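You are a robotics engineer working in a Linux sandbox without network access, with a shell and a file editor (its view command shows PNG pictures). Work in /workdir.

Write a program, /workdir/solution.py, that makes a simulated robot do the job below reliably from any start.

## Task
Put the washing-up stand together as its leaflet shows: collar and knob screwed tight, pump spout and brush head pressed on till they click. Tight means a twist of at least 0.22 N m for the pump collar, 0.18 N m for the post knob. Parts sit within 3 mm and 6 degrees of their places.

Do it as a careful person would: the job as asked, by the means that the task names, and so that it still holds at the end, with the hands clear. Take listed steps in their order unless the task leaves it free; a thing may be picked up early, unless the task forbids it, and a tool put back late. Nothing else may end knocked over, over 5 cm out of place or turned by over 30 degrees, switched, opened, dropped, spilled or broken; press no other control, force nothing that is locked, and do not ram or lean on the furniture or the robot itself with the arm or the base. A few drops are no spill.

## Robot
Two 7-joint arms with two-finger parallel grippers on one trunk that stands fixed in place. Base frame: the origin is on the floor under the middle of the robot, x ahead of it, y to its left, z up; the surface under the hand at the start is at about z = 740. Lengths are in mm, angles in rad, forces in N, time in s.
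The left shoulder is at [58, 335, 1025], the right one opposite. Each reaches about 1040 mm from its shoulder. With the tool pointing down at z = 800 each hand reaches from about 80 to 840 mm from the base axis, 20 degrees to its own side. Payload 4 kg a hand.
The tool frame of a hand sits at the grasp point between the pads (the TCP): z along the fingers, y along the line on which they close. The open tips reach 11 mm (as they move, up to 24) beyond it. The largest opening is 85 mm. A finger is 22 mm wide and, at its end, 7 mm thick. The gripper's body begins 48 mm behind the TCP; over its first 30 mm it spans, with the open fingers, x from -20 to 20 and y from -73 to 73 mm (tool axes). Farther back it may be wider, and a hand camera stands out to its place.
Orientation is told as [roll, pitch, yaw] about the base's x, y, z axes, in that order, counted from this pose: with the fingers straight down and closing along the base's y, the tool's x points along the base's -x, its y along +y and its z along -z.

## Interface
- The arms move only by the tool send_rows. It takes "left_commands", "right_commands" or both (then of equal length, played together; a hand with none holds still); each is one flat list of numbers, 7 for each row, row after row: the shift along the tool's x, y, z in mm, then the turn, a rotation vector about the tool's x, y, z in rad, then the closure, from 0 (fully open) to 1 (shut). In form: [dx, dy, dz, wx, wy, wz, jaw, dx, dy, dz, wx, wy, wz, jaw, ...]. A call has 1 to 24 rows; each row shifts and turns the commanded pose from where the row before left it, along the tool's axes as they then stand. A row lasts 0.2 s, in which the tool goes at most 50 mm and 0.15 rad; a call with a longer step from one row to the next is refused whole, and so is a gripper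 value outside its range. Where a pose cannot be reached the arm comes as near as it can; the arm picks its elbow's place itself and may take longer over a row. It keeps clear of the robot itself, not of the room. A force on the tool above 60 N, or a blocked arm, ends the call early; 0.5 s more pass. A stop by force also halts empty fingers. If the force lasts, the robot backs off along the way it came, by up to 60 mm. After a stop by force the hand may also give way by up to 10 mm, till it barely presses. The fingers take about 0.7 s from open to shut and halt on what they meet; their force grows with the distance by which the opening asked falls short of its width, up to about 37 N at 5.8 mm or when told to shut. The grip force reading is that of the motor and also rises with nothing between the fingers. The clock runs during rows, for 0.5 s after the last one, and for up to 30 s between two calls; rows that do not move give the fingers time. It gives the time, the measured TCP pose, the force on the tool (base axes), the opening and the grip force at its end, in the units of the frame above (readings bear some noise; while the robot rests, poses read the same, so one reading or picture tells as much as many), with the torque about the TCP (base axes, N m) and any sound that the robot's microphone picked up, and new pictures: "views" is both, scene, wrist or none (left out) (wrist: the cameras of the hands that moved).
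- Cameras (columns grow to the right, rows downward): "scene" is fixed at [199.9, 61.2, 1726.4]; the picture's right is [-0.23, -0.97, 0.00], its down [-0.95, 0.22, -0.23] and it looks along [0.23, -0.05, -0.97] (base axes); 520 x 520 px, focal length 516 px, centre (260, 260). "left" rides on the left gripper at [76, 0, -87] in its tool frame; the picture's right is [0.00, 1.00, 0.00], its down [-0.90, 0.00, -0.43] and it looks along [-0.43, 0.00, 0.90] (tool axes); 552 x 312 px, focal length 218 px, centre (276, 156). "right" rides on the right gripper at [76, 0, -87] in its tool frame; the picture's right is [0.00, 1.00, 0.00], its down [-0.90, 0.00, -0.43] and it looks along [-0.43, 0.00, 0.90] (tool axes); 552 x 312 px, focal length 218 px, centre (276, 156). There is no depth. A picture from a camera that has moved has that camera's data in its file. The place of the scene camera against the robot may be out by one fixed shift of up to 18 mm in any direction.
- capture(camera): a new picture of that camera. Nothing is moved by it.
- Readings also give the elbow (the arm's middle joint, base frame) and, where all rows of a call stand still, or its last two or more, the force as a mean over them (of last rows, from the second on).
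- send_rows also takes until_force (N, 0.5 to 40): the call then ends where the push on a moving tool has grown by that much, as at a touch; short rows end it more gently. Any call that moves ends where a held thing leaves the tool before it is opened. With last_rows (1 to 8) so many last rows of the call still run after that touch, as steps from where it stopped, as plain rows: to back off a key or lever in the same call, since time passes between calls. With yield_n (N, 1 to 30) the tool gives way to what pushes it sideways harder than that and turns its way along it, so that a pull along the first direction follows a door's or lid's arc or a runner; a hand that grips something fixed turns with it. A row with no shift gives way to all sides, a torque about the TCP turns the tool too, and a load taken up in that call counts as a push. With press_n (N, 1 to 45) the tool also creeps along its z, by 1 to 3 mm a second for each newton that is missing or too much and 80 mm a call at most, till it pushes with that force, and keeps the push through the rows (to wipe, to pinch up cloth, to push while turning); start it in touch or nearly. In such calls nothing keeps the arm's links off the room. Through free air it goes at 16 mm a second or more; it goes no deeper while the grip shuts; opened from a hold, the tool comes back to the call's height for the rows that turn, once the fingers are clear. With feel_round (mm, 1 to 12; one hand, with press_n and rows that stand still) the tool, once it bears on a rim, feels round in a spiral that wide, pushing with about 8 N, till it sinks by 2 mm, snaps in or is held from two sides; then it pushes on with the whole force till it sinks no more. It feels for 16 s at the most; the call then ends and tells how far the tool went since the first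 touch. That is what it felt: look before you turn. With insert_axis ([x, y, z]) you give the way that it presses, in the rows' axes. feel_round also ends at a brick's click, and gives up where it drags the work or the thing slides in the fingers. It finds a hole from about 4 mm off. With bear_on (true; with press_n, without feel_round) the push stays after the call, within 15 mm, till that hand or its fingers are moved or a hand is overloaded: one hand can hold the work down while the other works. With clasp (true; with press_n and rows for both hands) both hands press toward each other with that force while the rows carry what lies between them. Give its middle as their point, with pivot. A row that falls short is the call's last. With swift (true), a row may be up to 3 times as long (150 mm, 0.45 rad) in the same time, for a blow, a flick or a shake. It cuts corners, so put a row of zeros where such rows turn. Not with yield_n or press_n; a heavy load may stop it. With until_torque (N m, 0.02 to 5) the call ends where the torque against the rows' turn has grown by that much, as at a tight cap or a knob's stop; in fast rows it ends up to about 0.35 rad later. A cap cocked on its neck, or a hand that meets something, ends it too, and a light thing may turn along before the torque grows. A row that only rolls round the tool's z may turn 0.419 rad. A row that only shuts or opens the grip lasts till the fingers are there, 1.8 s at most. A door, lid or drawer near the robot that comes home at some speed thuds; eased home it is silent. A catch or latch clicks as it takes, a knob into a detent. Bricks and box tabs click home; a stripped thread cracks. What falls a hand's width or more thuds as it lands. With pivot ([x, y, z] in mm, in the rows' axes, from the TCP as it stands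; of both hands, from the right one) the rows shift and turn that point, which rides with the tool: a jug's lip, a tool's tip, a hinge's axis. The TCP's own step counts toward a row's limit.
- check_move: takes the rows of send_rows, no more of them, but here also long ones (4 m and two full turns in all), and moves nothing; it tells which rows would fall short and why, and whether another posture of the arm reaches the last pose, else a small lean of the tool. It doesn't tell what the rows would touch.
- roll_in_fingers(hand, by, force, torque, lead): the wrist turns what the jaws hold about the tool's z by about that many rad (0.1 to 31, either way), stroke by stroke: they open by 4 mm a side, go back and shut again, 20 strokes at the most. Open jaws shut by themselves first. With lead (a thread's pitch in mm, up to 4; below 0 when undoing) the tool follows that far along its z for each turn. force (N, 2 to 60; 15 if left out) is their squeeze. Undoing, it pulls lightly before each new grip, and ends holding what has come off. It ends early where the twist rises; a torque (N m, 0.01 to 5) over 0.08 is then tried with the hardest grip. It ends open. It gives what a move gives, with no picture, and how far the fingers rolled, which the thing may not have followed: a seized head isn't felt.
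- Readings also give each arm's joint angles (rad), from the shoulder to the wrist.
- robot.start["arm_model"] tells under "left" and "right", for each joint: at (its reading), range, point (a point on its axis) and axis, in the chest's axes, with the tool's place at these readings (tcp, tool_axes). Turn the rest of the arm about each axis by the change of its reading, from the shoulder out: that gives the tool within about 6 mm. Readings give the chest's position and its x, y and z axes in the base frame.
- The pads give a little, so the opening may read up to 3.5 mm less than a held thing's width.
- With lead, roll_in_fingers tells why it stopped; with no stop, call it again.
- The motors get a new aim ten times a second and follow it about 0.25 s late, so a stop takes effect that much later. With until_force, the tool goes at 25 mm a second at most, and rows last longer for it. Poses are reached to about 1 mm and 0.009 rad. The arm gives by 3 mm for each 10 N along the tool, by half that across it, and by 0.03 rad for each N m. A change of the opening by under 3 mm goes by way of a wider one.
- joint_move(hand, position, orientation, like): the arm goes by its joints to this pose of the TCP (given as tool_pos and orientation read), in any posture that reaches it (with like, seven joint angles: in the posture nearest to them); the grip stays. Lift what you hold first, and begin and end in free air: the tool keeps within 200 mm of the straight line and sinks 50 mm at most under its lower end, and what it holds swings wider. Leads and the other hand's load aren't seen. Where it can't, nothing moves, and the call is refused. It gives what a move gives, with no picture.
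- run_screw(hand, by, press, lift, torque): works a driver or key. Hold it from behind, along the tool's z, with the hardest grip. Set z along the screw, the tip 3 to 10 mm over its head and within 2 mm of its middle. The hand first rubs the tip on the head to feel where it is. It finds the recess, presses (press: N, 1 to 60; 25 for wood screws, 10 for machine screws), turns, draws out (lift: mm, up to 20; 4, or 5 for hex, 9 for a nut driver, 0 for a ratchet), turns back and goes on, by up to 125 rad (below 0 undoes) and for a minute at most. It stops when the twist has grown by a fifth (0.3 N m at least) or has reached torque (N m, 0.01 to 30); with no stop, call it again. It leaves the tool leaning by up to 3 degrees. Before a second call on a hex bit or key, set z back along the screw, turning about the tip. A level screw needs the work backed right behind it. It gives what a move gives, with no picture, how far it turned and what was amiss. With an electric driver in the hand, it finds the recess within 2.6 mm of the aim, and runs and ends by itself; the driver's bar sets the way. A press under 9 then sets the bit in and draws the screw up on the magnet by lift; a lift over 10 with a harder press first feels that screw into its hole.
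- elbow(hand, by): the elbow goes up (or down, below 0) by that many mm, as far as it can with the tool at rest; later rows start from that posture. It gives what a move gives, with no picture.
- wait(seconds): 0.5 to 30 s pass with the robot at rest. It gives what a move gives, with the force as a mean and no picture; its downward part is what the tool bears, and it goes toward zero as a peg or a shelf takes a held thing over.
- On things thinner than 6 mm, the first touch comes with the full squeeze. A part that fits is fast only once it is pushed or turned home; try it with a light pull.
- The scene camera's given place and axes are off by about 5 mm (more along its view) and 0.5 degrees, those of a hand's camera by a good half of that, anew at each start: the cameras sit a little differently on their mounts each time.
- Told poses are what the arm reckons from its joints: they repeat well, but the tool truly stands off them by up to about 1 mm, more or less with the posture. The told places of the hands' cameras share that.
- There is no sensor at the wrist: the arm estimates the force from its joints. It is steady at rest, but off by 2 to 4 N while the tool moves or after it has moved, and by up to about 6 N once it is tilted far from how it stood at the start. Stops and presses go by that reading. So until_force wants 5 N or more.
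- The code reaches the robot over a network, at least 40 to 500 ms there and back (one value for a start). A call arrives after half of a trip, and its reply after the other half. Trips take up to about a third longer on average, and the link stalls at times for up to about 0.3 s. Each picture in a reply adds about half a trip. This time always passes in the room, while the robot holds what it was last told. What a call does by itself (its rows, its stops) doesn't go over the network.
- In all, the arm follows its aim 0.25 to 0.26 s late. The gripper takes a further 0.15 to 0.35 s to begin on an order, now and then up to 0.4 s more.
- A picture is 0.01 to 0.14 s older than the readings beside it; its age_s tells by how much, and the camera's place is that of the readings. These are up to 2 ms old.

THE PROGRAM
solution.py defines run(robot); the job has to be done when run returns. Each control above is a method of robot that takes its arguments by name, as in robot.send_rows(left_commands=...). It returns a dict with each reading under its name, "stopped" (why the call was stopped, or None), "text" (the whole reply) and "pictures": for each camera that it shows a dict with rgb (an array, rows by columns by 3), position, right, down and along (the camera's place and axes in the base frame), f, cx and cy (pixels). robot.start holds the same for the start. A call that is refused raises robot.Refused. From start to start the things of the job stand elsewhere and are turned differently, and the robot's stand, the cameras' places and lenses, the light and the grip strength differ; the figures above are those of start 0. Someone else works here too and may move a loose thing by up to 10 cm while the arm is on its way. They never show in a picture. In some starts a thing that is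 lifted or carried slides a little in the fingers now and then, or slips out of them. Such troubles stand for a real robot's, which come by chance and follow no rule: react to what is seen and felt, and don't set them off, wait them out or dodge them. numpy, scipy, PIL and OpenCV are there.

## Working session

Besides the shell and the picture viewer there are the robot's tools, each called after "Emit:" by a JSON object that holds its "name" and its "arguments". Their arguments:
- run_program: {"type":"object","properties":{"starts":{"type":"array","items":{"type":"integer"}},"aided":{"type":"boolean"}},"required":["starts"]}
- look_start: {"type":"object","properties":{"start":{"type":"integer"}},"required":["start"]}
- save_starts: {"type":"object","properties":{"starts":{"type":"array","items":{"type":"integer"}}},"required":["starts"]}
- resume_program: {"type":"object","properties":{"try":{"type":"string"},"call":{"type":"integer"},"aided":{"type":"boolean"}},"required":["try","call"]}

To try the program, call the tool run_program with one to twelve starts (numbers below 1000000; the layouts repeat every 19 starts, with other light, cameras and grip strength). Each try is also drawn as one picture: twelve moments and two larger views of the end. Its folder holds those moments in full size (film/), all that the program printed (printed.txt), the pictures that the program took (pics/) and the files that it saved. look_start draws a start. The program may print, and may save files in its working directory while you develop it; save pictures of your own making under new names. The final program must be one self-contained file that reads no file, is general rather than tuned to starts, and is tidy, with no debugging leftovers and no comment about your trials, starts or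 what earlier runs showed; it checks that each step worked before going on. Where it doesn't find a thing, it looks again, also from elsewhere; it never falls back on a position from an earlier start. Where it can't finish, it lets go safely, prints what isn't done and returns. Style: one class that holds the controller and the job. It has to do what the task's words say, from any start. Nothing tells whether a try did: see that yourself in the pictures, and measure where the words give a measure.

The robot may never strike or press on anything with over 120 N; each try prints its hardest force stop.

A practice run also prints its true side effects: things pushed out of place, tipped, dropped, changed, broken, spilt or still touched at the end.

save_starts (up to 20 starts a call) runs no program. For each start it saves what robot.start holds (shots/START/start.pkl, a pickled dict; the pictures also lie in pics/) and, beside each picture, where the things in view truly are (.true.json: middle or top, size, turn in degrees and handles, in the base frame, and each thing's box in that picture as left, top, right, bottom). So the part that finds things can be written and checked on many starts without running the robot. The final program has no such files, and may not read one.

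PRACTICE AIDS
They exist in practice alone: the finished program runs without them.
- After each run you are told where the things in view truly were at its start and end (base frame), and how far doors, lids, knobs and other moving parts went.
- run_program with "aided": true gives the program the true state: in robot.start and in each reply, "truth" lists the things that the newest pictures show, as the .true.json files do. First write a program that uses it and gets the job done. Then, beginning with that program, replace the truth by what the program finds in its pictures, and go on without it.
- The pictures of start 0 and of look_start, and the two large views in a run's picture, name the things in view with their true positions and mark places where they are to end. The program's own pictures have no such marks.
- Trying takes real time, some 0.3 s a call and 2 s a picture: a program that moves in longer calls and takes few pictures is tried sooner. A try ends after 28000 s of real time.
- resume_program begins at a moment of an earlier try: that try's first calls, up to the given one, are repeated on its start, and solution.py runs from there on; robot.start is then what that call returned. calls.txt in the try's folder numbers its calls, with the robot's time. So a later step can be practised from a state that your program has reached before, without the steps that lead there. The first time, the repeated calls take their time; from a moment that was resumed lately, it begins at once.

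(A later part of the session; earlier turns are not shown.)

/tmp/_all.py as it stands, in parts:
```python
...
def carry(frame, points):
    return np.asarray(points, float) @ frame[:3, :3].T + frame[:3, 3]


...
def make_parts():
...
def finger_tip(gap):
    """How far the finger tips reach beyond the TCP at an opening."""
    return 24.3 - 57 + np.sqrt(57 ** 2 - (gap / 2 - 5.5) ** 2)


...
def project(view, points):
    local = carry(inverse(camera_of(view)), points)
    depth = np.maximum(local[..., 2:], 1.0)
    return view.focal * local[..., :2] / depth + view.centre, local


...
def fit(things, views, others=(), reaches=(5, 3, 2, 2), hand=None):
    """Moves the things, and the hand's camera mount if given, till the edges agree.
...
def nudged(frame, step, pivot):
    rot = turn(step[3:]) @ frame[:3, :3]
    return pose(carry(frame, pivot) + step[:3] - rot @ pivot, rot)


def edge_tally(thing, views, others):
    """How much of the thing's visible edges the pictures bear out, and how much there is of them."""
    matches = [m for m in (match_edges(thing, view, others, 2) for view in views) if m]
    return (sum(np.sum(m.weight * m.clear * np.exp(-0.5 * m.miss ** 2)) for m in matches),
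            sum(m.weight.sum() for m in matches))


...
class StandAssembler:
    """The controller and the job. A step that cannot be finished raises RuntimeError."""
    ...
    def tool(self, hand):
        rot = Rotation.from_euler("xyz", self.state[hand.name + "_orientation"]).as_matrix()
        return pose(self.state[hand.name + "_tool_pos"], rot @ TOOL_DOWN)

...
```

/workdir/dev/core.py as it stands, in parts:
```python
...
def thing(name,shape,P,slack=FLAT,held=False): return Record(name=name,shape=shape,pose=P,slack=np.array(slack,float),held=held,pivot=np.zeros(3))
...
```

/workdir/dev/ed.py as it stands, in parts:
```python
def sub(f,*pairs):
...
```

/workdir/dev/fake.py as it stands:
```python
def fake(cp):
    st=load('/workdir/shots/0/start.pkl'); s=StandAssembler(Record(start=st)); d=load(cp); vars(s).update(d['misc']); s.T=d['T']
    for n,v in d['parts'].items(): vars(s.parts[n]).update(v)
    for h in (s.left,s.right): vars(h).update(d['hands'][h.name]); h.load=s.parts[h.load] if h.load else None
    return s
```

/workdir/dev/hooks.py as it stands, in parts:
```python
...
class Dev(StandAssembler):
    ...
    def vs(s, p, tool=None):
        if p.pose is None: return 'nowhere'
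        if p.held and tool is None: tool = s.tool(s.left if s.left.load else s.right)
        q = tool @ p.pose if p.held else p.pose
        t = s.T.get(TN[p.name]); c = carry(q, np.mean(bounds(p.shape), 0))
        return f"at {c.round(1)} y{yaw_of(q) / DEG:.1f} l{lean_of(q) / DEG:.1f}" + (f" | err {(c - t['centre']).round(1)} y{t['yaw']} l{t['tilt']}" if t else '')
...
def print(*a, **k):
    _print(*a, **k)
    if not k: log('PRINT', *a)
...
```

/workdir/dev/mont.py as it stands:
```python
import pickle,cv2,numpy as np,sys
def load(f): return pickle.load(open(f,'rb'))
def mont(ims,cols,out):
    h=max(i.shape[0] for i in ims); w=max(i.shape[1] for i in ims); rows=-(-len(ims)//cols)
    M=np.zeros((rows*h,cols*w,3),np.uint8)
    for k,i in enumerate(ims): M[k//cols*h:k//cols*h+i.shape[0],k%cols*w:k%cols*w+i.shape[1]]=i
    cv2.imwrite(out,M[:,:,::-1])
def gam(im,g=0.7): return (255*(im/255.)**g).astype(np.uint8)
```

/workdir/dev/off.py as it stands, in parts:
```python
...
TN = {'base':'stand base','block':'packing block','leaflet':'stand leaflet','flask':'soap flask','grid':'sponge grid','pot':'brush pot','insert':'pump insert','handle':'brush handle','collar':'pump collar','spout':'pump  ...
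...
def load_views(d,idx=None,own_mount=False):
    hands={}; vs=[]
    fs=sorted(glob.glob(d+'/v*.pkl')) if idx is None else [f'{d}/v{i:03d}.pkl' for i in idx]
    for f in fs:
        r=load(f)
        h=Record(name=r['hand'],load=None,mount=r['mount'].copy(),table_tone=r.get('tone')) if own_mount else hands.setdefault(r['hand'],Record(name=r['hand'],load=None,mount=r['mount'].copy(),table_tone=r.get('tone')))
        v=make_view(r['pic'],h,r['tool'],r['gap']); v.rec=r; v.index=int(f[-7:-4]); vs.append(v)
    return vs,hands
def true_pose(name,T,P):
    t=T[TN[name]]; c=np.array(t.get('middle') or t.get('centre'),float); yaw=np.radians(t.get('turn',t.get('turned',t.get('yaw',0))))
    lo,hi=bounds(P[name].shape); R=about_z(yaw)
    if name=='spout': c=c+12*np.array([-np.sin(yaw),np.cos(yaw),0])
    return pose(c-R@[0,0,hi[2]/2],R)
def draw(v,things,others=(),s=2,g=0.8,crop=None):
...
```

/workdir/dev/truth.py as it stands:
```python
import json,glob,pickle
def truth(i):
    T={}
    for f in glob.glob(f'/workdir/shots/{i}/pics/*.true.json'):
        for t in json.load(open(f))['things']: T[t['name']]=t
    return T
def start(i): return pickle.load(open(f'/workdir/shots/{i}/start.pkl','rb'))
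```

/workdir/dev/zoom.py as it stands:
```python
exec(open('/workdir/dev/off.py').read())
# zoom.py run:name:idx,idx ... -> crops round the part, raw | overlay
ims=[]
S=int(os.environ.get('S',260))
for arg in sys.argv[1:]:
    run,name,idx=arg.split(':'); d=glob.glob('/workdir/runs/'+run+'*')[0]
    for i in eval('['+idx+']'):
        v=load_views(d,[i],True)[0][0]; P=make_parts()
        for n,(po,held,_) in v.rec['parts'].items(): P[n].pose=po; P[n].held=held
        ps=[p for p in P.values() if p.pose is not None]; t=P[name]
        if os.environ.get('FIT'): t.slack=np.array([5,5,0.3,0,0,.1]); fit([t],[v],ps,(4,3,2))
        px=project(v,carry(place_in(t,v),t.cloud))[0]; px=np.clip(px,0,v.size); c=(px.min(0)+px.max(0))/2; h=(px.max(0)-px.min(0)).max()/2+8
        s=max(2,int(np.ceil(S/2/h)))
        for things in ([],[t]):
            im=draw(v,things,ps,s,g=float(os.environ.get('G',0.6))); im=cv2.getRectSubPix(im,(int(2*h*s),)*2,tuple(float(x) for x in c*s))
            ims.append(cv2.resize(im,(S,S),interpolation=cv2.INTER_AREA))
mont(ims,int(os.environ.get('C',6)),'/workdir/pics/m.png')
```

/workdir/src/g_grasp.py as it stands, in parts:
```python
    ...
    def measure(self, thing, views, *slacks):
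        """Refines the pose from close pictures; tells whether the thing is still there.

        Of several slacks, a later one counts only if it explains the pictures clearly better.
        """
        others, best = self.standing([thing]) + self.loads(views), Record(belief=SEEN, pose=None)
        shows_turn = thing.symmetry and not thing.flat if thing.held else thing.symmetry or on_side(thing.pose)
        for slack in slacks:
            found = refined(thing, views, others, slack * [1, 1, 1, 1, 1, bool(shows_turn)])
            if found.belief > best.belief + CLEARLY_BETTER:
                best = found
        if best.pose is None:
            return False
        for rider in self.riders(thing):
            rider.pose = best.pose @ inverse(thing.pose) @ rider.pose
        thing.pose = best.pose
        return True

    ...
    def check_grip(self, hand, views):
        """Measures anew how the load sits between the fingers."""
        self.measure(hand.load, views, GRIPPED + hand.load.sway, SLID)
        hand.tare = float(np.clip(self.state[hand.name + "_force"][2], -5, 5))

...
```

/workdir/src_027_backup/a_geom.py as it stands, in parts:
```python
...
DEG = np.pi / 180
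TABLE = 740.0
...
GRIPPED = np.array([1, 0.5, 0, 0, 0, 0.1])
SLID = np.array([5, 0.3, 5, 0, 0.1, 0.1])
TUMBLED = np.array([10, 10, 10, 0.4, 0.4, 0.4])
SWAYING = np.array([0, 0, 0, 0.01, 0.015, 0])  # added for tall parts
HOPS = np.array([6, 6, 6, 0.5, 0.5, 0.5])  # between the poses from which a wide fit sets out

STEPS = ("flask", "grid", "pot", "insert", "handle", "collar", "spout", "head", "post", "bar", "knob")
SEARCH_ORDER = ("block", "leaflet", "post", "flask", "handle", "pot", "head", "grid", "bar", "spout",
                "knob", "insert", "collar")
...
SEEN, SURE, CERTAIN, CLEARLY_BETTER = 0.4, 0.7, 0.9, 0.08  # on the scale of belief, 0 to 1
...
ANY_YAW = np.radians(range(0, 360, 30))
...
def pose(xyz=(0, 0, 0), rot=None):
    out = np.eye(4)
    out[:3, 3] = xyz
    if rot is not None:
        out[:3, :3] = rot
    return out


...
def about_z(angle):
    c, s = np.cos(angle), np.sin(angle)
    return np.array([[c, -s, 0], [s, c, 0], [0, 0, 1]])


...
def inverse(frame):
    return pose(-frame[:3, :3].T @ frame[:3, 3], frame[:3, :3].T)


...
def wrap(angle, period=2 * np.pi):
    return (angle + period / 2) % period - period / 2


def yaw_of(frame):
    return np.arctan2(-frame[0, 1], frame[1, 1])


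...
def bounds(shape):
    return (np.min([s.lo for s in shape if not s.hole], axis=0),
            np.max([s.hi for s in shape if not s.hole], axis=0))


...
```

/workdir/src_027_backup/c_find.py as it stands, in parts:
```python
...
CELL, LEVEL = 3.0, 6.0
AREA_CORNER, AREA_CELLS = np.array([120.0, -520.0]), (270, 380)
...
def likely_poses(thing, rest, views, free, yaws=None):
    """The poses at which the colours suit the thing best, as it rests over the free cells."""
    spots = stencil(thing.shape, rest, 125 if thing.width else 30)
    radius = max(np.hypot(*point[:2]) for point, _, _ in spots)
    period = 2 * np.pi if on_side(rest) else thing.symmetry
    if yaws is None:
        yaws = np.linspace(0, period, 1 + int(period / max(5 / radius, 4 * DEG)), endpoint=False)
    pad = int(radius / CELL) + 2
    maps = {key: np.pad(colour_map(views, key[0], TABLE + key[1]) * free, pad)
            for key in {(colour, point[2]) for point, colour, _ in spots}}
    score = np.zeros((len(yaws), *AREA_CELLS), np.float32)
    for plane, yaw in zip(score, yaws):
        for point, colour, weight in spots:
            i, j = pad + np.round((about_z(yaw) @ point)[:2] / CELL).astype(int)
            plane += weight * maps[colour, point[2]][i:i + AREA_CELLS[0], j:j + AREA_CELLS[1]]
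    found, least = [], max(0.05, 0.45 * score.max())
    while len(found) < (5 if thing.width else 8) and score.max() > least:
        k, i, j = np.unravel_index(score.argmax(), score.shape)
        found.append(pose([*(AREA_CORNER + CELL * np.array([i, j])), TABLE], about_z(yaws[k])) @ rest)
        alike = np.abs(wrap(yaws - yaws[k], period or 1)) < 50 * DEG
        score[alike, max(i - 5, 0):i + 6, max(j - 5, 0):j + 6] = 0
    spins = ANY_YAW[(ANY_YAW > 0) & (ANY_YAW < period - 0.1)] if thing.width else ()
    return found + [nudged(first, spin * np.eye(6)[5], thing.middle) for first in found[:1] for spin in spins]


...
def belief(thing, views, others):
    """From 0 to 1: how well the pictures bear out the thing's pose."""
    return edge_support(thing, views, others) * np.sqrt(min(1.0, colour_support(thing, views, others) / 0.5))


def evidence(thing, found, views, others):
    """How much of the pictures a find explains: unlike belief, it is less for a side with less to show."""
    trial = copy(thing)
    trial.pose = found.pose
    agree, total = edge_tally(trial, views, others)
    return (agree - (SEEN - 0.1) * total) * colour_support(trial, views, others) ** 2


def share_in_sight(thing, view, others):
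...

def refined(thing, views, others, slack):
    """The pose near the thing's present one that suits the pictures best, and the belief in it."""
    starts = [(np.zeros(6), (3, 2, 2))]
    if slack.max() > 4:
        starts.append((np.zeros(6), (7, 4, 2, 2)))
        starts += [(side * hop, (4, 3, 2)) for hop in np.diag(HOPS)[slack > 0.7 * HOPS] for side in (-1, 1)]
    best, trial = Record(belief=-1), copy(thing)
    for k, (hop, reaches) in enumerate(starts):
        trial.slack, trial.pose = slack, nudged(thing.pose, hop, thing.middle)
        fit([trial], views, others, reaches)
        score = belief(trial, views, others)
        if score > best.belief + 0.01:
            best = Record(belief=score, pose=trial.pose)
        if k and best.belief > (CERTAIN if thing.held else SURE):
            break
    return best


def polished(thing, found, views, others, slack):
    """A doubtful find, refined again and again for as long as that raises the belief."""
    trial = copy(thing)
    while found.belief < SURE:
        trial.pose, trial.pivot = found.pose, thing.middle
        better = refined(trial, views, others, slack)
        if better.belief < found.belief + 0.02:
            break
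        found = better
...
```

View /workdir/pics/m.png

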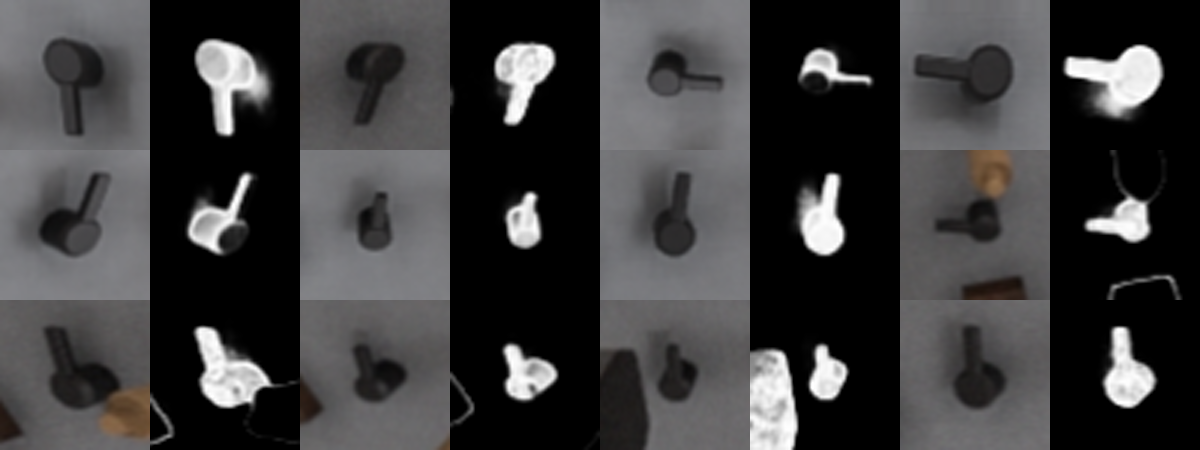

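```bash
cd /workdir && grep "knob" runs/028_start116/log.txt | cut -c1-230 | head -32; cat dev/rests.py; grep -h "^search .*@" runs/02[3-8]*/log.txt | wc -l
```

```text
search knob True 5s 0.8 at [453.1 346.1 749.5] y-13.1 l0.0 | err [0.1 0.1 0.5] y-172.0 l0
take knob left 4.8 tilt 0 spare 24 to [518.  78. 928.]
measure knob True [92, 93] 0.68[-0.2 -0.4  0.2] at [452.9 345.7 749.7] y-13.1 l0.0 | err [-0.1 -0.3  0.7] y-172.0 l0
measure knob* True [94] 0.74[-0.4  0.   0. ] at [452.5 345.4 749.7] y-13.1 l0.2 | err [-0.5  0.4 -0.3] y-172.0 l0
held knob [-0.37  0.02 17.03] [ 0.   -0.29 -0.19] force 19.3
FIND AGAIN knob at [470.6 232.9 971.4] y-56.2 l0.3 | err [ 204.6 -148.1  222.4] y-161.0 l0
search knob True 6s [95, 96, 97] 0@-0:0.70 0@26:0.30 90@-0:0.77 90@26:0.25 180@-0:0.51 180@26:0.32 90@-0:0.77 0.77 at [268.3 380.6 753. ] y64.6 l90.0 | err [ 2.3 -0.4  4. ] y-161.0 l0
FIND AGAIN knob at [268.3 380.6 753. ] y64.6 l90.0 | err [ 2.3 -0.4  4. ] y-161.0 l0
search knob True 3s [98, 99, 100] 0@-0:0.68 90@-0:0.76 180@-0:0.58 90@-0:0.76 0.76 at [265.1 379.6 753. ] y-150.8 l90.0 | err [-0.9 -1.4  4. ] y-161.0 l0
take knob left 111.7 tilt 100 spare 14 to [ 360. -199.  740.]
measure knob True [101, 102] 0.64[ 3.   1.2 -0. ] 0.64[ 3.   1.2 -0. ] at [267.6 381.9 753. ] y-157.8 l90.0 | err [1.6 0.9 4. ] y-161.0 l0
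measure knob* False [103] 0.47[ 0.  -0.1  0. ] at [267.7 381.5 753. ] y-157.5 l90.0 | err [1.7 0.5 3. ] y-161.0 l0
TAKE FAILED knob
take knob left 145.6 tilt 100 spare 14 to [ 360. -199.  740.]
measure knob True [104, 105] 0.57[ 0.5 -0.5 -0. ] 0.58[ 0.5 -0.5 -0. ] at [268.  381.4 752.9] y-158.4 l90.0 | err [2.  0.4 3.9] y-161.0 l0
measure knob* True [106] 0.50[ 0.1 -0.4  0. ] at [267.7 382.5 752.9] y-158.1 l90.0 | err [1.7 1.5 2.9] y-161.0 l0
held knob [ 0.16 -0.42 16.62] [-0.11  0.08  0.02] force 20.0
measure knob* True [107] 0.43[-0.  -0.1  0. ] 0.56[-2.7  0.2  4.5] at [ 357.4 -195.5  771.5] y89.8 l89.8 | err [-0.6  1.5 -0.5] y86.0 l0
press knob [6.  1.2] {} left [-158.1  -287.46 -179.3 ] F [0.1, 1.7, 3.3]
take knob right 49.3 tilt 40 spare 24 to [ 360. -199.  740.]
measure knob True [108, 109] 0.59[ 0.9  0.4 -0. ] 0.60[ 0.9  0.8 -0. ] at [ 360.4 -198.6  753. ] y93.5 l90.0 | err [0.4 2.4 4. ] y86.0 l0
measure knob* False [110] 0.47[0.5 0.  0. ] at [ 359.9 -198.6  753. ] y93.6 l90.0 | err [-0.1  1.4  3. ] y86.0 l0
TAKE FAILED knob
take knob right 51.5 tilt 50 spare 24 to [ 360. -199.  740.]
measure knob False [111, 112] 0.41[-0.9  3.3 -0.3] 0.43[-0.9  3.1 -0.2] at [ 360.4 -198.6  753. ] y93.5 l90.0 | err [0.4 1.4 4. ] y86.0 l0
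FIND AGAIN knob at [ 360.4 -198.6  753. ] y93.5 l90.0 | err [0.4 1.4 4. ] y86.0 l0
search knob True 4s [113, 114, 115] 0@-0:0.83 0@26:0.29 90@-0:0.75 90@26:0.34 180@-0:0.60 90@-0:0.75 0.75 at [ 361.6 -201.5  753. ] y-31.7 l90.0 | err [ 1.6 -1.5  4. ] y86.0 l0
search knob True 3s [116, 117, 118] 0@-0:0.81 90@-0:0.51 180@-0:0.42 0@-0:0.81 0.81 at [ 360.1 -200.5  749.5] y4.4 l0.0 | err [ 0.1 -0.5  0.5] y86.0 l0
take knob left 5.0 tilt 0 spare 24 to [518.  78. 928.]
measure knob True [119, 120] 0.72[-0.2  0.6  0.2] at [ 359.8 -199.9  749.7] y4.4 l0.0 | err [-0.2  0.1  0.7] y86.0 l0
measure knob* True [121] 0.79[0.  0.1 0. ] at [ 359.8 -200.   749.7] y4.4 l0.1 | err [-0.2  0.  -0.3] y86.0 l0
held knob [-0.93  0.08 16.02] [ 0.   -0.06 -0.1 ] force 19.4
exec(open('/workdir/dev/off.py').read()); exec(open('/workdir/dev/fake.py').read())
import re
_pol=polished; OUT=[]
def polished(t,f,vs,others,slack):
    r=_pol(t,f,vs,others,slack); q=copy(t); q.pose=r.pose; a,n=edge_tally(q,vs,others); c=colour_support(q,vs,others)
    if r.belief>.35 and slack is not TUMBLED: OUT.append(f'{lean_of(r.pose)/DEG:.0f}'+(f'y{np.degrees(np.arctan2(r.pose[1,2],r.pose[0,2])):.0f}' if on_side(r.pose) else '')+f':b{r.belief:.2f},n{n:.0f},c{c:.2f},E{evidence(t,r,vs,others):.0f}')
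    return r
def state(d,idx):
    vs,_=load_views(d,idx,True); s=StandAssembler(Record(start=load('/workdir/shots/0/start.pkl')))
    for n,(po,held,fitted) in vs[-1].rec['parts'].items(): s.parts[n].pose=None if held else po; s.parts[n].fitted=fitted
    for v in vs:
        if v.hand.table_tone is None: v.hand.table_tone=load(d+'/cp_flask.pkl')['hands'][v.hand.name]['table_tone']
    return s,vs
def case(run,name,idx=None):
    d=glob.glob('/workdir/runs/'+run)[0]
    if idx is None:
        m=re.search(rf'measure {name} True (\[.*?\])',open(d+'/log.txt').read())
        if not m: return
        idx=eval(m[1])
    s,vs=state(d,idx); OUT.clear(); t=s.parts[name]; l0=lean_of(t.pose)/DEG; y0=np.degrees(np.arctan2(t.pose[1,2],t.pose[0,2]))
    ok=s.search(t,vs,tumbled=True); print(run[-2:],name,f'{l0:.0f}'+(f'y{y0:.0f}' if on_side(t.pose) else ''),'->',round(lean_of(t.pose)/DEG) if ok else None,' '.join(OUT).replace('0.','.'),flush=True)
if __name__=='__main__':
    for a in sys.argv[1:]:
        a=a.split(':'); case(a[0],a[1],eval('['+a[2]+']') if len(a)>2 else None)
50
```

```bash
cd /workdir && cat > dev/kn.py <<'P'
exec(open('/workdir/dev/off.py').read())
d='/workdir/runs/028_start116'; vs,_=load_views(d,[98,99,100,101,102],True); P=make_parts(); t=P['knob']; t.pivot=t.middle
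side=vs[3].rec['parts']['knob'][0]; t.pose=true_pose('knob',vs[0].rec['T'],P); fit([t],vs[:3],[],(4,3,2)); up=t.pose; ims=[]
for po in (None,up,side):
    for v in vs:
        t.pose=up; px=project(v,carry(up,t.cloud))[0]; c=(px.min(0)+px.max(0))/2; h=(px.max(0)-px.min(0)).max()/2+8; t.pose=po; s=8
        im=cv2.getRectSubPix(draw(v,[t],[],s,g=.6),(int(2*h*s),)*2,tuple(float(x) for x in c*s)); ims.append(cv2.resize(im,(260,260),interpolation=cv2.INTER_AREA))
        if po is not None: print(np.round(edge_tally(t,[v],[]),1),end=' ')
    print()
mont(ims,5,'/workdir/pics/m.png')
P
python3 dev/kn.py
```

```text
[ 8.  10.7] [ 7.6 10.8] [ 7.8 10.3] [23.  38.2] [24.8 38.5] 
[10.3 12.5] [ 9.8 12.5] [ 9.5 11.9] [16.9 45.7] [11.6 50.5] 
```

View /workdir/pics/m.png

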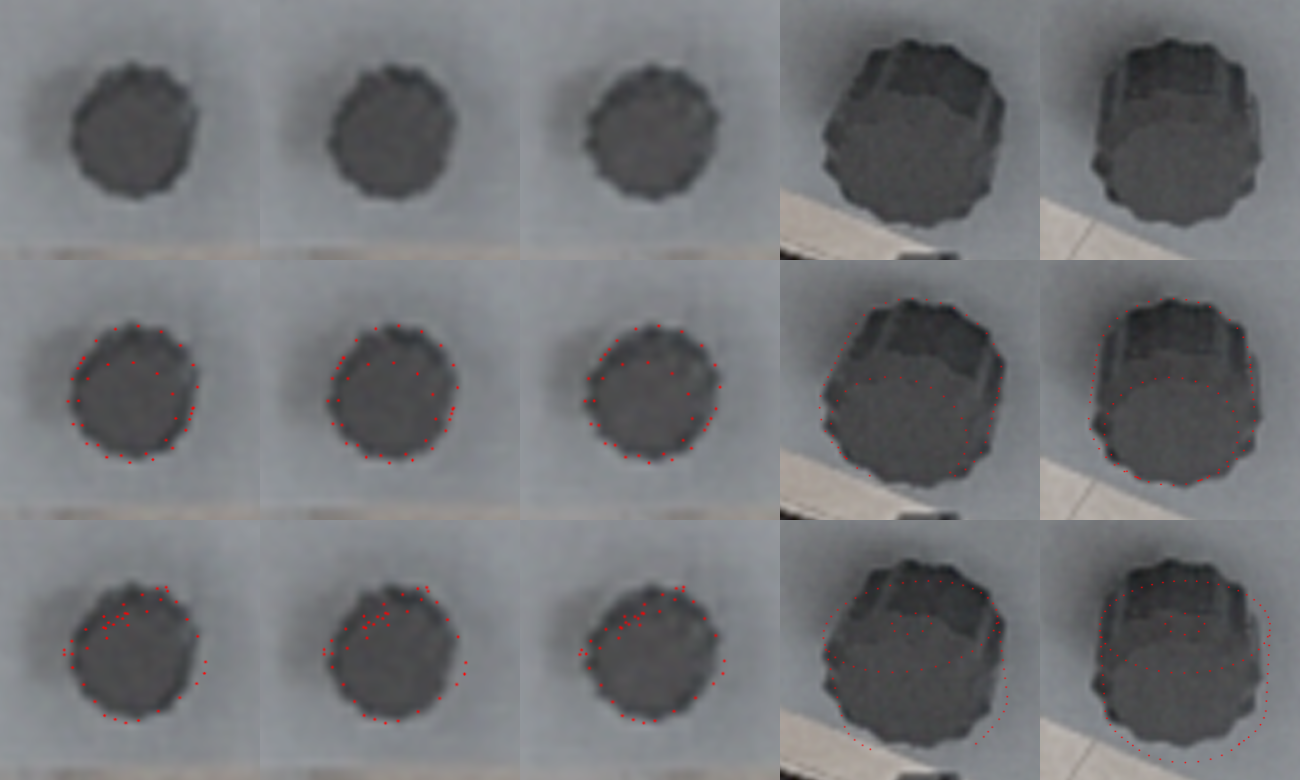

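```bash
cd /workdir && cat > /tmp/a.py <<'P'
import glob,json,sys,cv2,numpy as np
sys.path.insert(0,'/workdir/dev')
from mont import mont,gam
fs=sorted(f for f in glob.glob('/workdir/runs/027_start109/pics/*.png') if 'scene' not in f)
print(len(fs))
ims=[]
for k in range(63,72):
    im=cv2.imread(fs[k])[...,::-1].copy(); cv2.putText(im,fs[k][-13:],(5,15),0,.5,(255,255,0)); ims.append(im)
mont(ims,3,'/workdir/pics/m.png')
P
python3 /tmp/a.py
```

```text
107
```

View /workdir/pics/m.png

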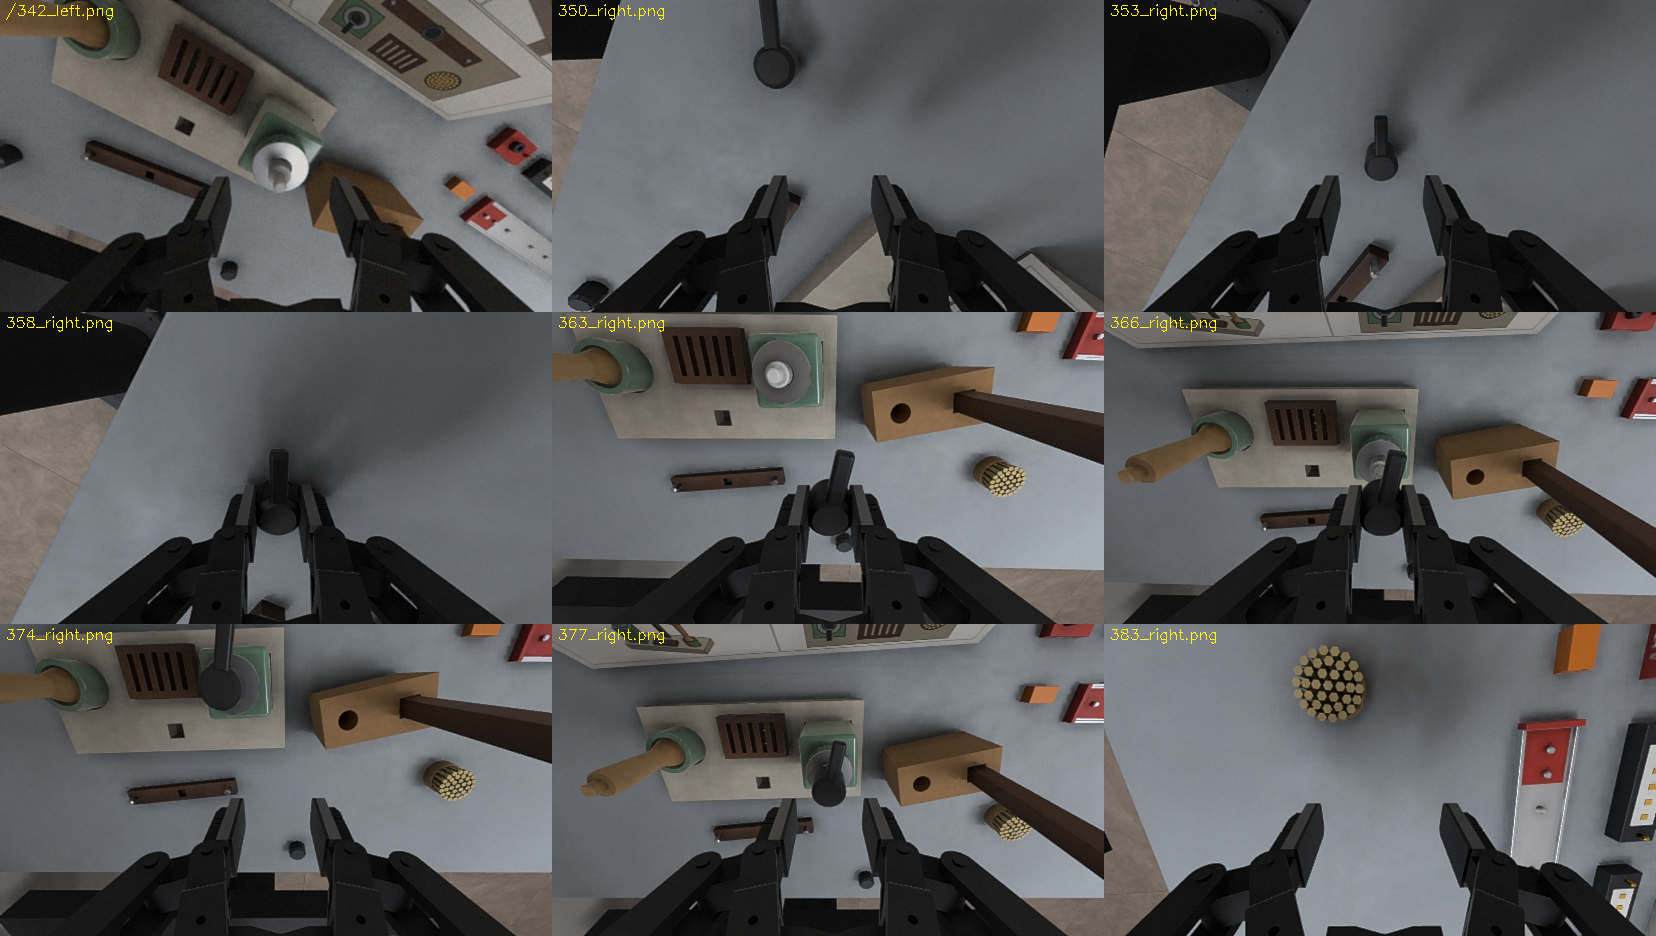

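```bash
cd /workdir && python3 - <<'P'
import sys; sys.path.insert(0,'dev')
from ed import sub
sub('src/a_geom.py',("""SLID = np.array([5, 0.3, 5, 0, 0.1, 0.1])
""","""SAGGED = np.array([0.2, 0.4, 4, 0, 0, 0.1])
SLID = np.array([5, 0.3, 5, 0, 0.1, 0.1])
"""),("""HOPS = np.array([6, 6, 6, 0.5, 0.5, 0.5])  # between the poses from which a wide fit sets out
""","""HOPS = np.array([6, 6, 6, 0.5, 0.5, 0.5])  # between the poses from which a wide fit sets out
SAGS = np.outer([-3, 3, -6, 6, 9, 12, 15, 18, 21, 24], np.eye(6)[2])  # how a load may slide along the fingers
SWIVELS = np.outer(np.radians([-5, 5, -10, 10, -15, 15, -21, 21]), np.eye(6)[5])  # and turn between them
"""))
sub('src/c_find.py',(("def refined(","def polished("),'''def refined(thing, views, others, slack):
    """The pose near the thing's present one that suits the pictures best, and the belief in it."""
    starts = [(np.zeros(6), (3, 2, 2))]
    if slack.max() > 4:
        starts.append((np.zeros(6), (7, 4, 2, 2)))
        starts += [(side * hop, (4, 3, 2)) for hop in np.diag(HOPS)[slack > 0.7 * HOPS] for side in (-1, 1)]
    elif thing.held and slack[2]:
        starts += [(hop, (3, 2, 2)) for hop in SAGS]
    best, trial = Record(belief=-1), copy(thing)

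    def better(start, hop, reaches):
        trial.slack, trial.pose = slack, nudged(start, hop, thing.middle)
        fit([trial], views, others, reaches)
        score = belief(trial, views, others)
        return Record(belief=score, pose=trial.pose) if score > best.belief + 0.01 else best

    for k, start in enumerate(starts):
        best = better(thing.pose, *start)
        if k and best.belief > (CERTAIN if thing.held else SURE):
            break
    for start, hop in product([best.pose], SWIVELS if thing.name == "spout" else ()):
        best = better(start, hop, (3, 2, 2))
    return best


'''),(("    found, least = [], max(0.05","    spins = ANY_YAW"),'''    found, least = [], max(0.05, 0.45 * score.max())
    while len(found) < (6 if thing.width else 8) and score.max() > least:
        k, i, j = np.unravel_index(score.argmax(), score.shape)
        found.append(pose([*(AREA_CORNER + CELL * np.array([i, j])), TABLE], about_z(yaws[k])) @ rest)
        tried = sum(np.linalg.norm(carry(other - found[-1], thing.middle)) < 20 for other in found)
        alike = (np.abs(wrap(yaws - yaws[k], period or 1)) < 50 * DEG) | (tried >= (2 if thing.width else 4))
        score[alike, max(i - 5, 0):i + 6, max(j - 5, 0):j + 6] = 0
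'''))
sub('src/g_grasp.py',("""        for slack in slacks:
            found = refined(thing, views, others, slack * [1, 1, 1, 1, 1, bool(shows_turn)])
            if found.belief > best.belief + CLEARLY_BETTER:
                best = found
""","""        trial = copy(thing)
        for slack in slacks:
            found = refined(trial, views, others, slack * [1, 1, 1, 1, 1, bool(shows_turn)])
            if found.belief > best.belief + CLEARLY_BETTER:
                best, trial.pose = found, found.pose
"""),("self.measure(hand.load, views, GRIPPED + hand.load.sway, SLID)","self.measure(hand.load, views, SAGGED + hand.load.sway, SLID)"))
P
cat > dev/grip.py <<'P'
exec(open('/workdir/dev/off.py').read())
cases=[c for c in load('/workdir/dev/slides.pkl') if int(c[0].split('/')[-1][:3])>=22]
cases=[c for k,c in enumerate(cases) if np.linalg.norm(c[4])>2.2 or c[1]=='spout' or k%4==0]
s=StandAssembler(Record(start=load('/workdir/shots/0/start.pkl'))); F=[]; _r=refined
def refined(*a):
    r=_r(*a); F.append(r); return r
for d,name,idx,idx0,slide,dyaw,_,_ in cases[int(sys.argv[1])::2]:
    vs,_=load_views(d,idx)
    if vs[0].hand.table_tone is None: continue
    for n,(po,held,fitted) in vs[-1].rec['parts'].items(): p=s.parts[n]; p.pose,p.held,p.fitted=po,held,fitted
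    t=s.parts[name]; h=vs[0].hand; h.load=t; t.pivot=carry(inverse(t.pose),(0,0,finger_tip(t.width)-t.bite)); F.clear()
    tr=vs[-1].rec['T'][TN[name]]; mid=np.mean(bounds(t.shape),0); p0=t.pose; t0=time.time()
    s.check_grip(h,vs)
    err=carry(t.pose,mid)-carry(inverse(vs[-1].tool),tr['centre']); ey=wrap(yaw_of(vs[-1].tool@t.pose)/DEG-tr['yaw'],360) if name=='spout' else 0
    print('BAD' if np.abs(err).max()>1.9 or abs(ey)>1.7 else 'ok ',d[-12:],name,idx,'slide',slide.round(1),'err',err.round(1),round(ey,1),*[f'{f.belief:.2f}{(carry(f.pose,t.pivot)-carry(p0,t.pivot)).round(1)}' for f in F],f'{time.time()-t0:.1f}s',flush=True)
P
export OMP_NUM_THREADS=1; python3 dev/grip.py 0 > /tmp/a.txt 2>&1 & python3 dev/grip.py 1 > /tmp/b.txt 2>&1; wait; cat /tmp/a.txt /tmp/b.txt | wc -l; cat /tmp/a.txt /tmp/b.txt | grep -v "^ok" | tr -s ' '; grep -h "109 \(spout\|knob\)" /tmp/a.txt /tmp/b.txt
```

```text
148
BAD /022_start59 insert [55, 56] slide [-0.4 0.4 -0. ] err [ 2.2 -0.2 -0.7] 0 0.81[-0.1 -0.1 0.5] 0.84[-1.2 -0.1 2.4] 0.9s
BAD /022_start62 collar [100, 101] slide [ 0.3 -0.7 -5.7] err [0.3 0.6 4.7] 0 0.58[ 0.1 0.1 -0.8] 0.60[-0.1 0.1 -0.6] 0.6s
BAD /022_start63 flask [31, 32] slide [-2.2 0.7 5.4] err [ 1.5 -0.8 -6.3] 0 0.51[ 0.1 0.1 16.5] 0.54[-1.2 -0.1 22.2] 1.1s
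BAD 028_start109 knob [95, 96] slide [-0.2 0.1 -5.3] err [-0.8 -0.1 2.1] 0 0.50[-0. 0. -3.5] 0.55[-1.9 0.1 -0.8] 0.5s
BAD 028_start116 spout [67, 68] slide [-0.1 -0.5 0.5] err [-0.1 0.8 -0.7] 2.8 0.86[-0.2 0. 0.1] 0.87[-0.6 0. 0.6] 1.2s
BAD /022_start57 handle [86, 87] slide [ 0.7 -0.4 0.9] err [ 0.5 0.4 -5.7] 0 0.71[ 0. -0. -5.1] 0.72[-1.4 -0. -3.8] 0.7s
BAD /022_start63 flask [37] slide [ -3.5 -0.2 -10.1] err [-1.3 -0.2 -7.6] 0 0.29[ 0. -0.4 -0.4] 0.50[-6.2 0. 4.8] 0.5s
BAD /022_start66 pot [42, 43] slide [0.6 0.1 4. ] err [ 1.8 -1. -6.4] 0 0.50[-0.6 0.3 5.2] 0.57[-1.9 0.2 7. ] 0.9s
BAD 028_start104 spout [75, 76] slide [-0.4 -0.4 -0.4] err [-0.6 1. 0.1] 2.2 0.84[-0.1 -0. 0. ] 0.85[-0.4 -0. 0.4] 1.2s
ok  028_start109 spout [67, 68] slide [-0.7  2.2 -0.7] err [-0.4 -0.2  0.1] 0.3 0.84[-0.1  0.1 -0.3] 0.84[-1.1  0.1  1. ] 1.2s
BAD 028_start109 knob [95, 96] slide [-0.2  0.1 -5.3] err [-0.8 -0.1  2.1] 0 0.50[-0.   0.  -3.5] 0.55[-1.9  0.1 -0.8] 0.5s
ok  028_start109 knob [112] slide [ 0.5  0.1 -0.6] err [-1.2  0.1  0.2] 0 0.71[ 0.  -0.  -0.1] 0.74[-2. -0.  3.] 0.2s
```

```bash
cd /workdir && cat > dev/sy.py <<'P'
exec(open('/workdir/dev/off.py').read())
cases=[c for c in load('/workdir/dev/slides.pkl') if int(c[0].split('/')[-1][:3])>=26 and c[1]=='spout']
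for d,name,idx,*_ in cases:
    vs,_=load_views(d,idx); P=make_parts()
    for n,(po,held,_) in vs[-1].rec['parts'].items(): P[n].pose=po; P[n].held=held
    t=P[name]; others=[p for p in P.values() if p.pose is not None and p is not t]
    if len(sys.argv)>1: t.shape[1]=eval(sys.argv[1])
    t.pivot=carry(inverse(t.pose),(0,0,finger_tip(t.width)-t.bite)); tr=vs[-1].rec['T'][TN[name]]; row={}
    for a in range(-10,11,2):
        c=copy(t); c.pose=nudged(t.pose,np.eye(6)[5]*a*DEG,t.middle); c.slack=SAGGED; fit([c],vs,others,(3,2,2))
        row[round(2*wrap(yaw_of(vs[-1].tool@c.pose)/DEG-tr['yaw'],360))/2]=belief(c,vs,others)
    print(d[-12:],*[f'{k}:{v:.2f}' for k,v in sorted(row.items(),key=lambda kv:-kv[1])[:5]])
P
python3 dev/sy.py; S=380 C=4 python3 dev/zoom.py 028_start116:spout:67,68 028_start104:spout:75 022_start57:handle:85,86,87
```

```text
/026_start51 1.5:0.71 3.0:0.64 0.0:0.59 4.5:0.58 -3.5:0.53
/026_start81 0.5:0.85 0.0:0.85 14.5:0.71 4.0:0.70 -5.5:0.69
/026_start82 0.5:0.77 -1.5:0.71 -16.0:0.65 -14.5:0.62 -12.0:0.60
/026_start83 0.5:0.85 1.0:0.84 -1.0:0.78 3.0:0.77 16.0:0.76
/026_start84 -1.0:0.88 -1.5:0.86 0.5:0.86 2.0:0.84 1.5:0.84
/026_start86 3.5:0.83 3.0:0.83 0.5:0.83 0.0:0.82 -3.0:0.81
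/026_start92 0.0:0.74 3.0:0.61 4.0:0.58 -3.0:0.58 -5.5:0.49
/026_start94 0.5:0.80 0.0:0.79 -16.0:0.69 -4.5:0.66 -7.5:0.65
028_start104 2.5:0.84 2.0:0.84 -0.5:0.83 -1.0:0.82 -13.0:0.67
028_start109 0.0:0.84 0.5:0.84 3.5:0.79 20.5:0.57 12.5:0.55
028_start112 -0.5:0.77 0.5:0.76 1.0:0.75 -1.0:0.73 4.0:0.69
028_start113 0.0:0.80 0.5:0.80 1.0:0.79 -2.0:0.74 -15.0:0.74
028_start114 0.0:0.83 0.5:0.82 2.0:0.74 -3.0:0.71 4.0:0.62
028_start116 3.0:0.86 1.0:0.83 0.0:0.83 0.5:0.82 -7.0:0.71
028_start117 0.5:0.83 15.0:0.67 -4.5:0.66 -3.0:0.65 6.0:0.62
028_start118 1.0:0.84 0.5:0.84 -1.0:0.77 2.5:0.77 -2.0:0.76
028_start119 -0.5:0.84 0.0:0.83 0.5:0.83 14.5:0.69 6.0:0.66
028_start123 0.5:0.87 1.5:0.86 2.0:0.86 2.5:0.86 -2.5:0.76
```

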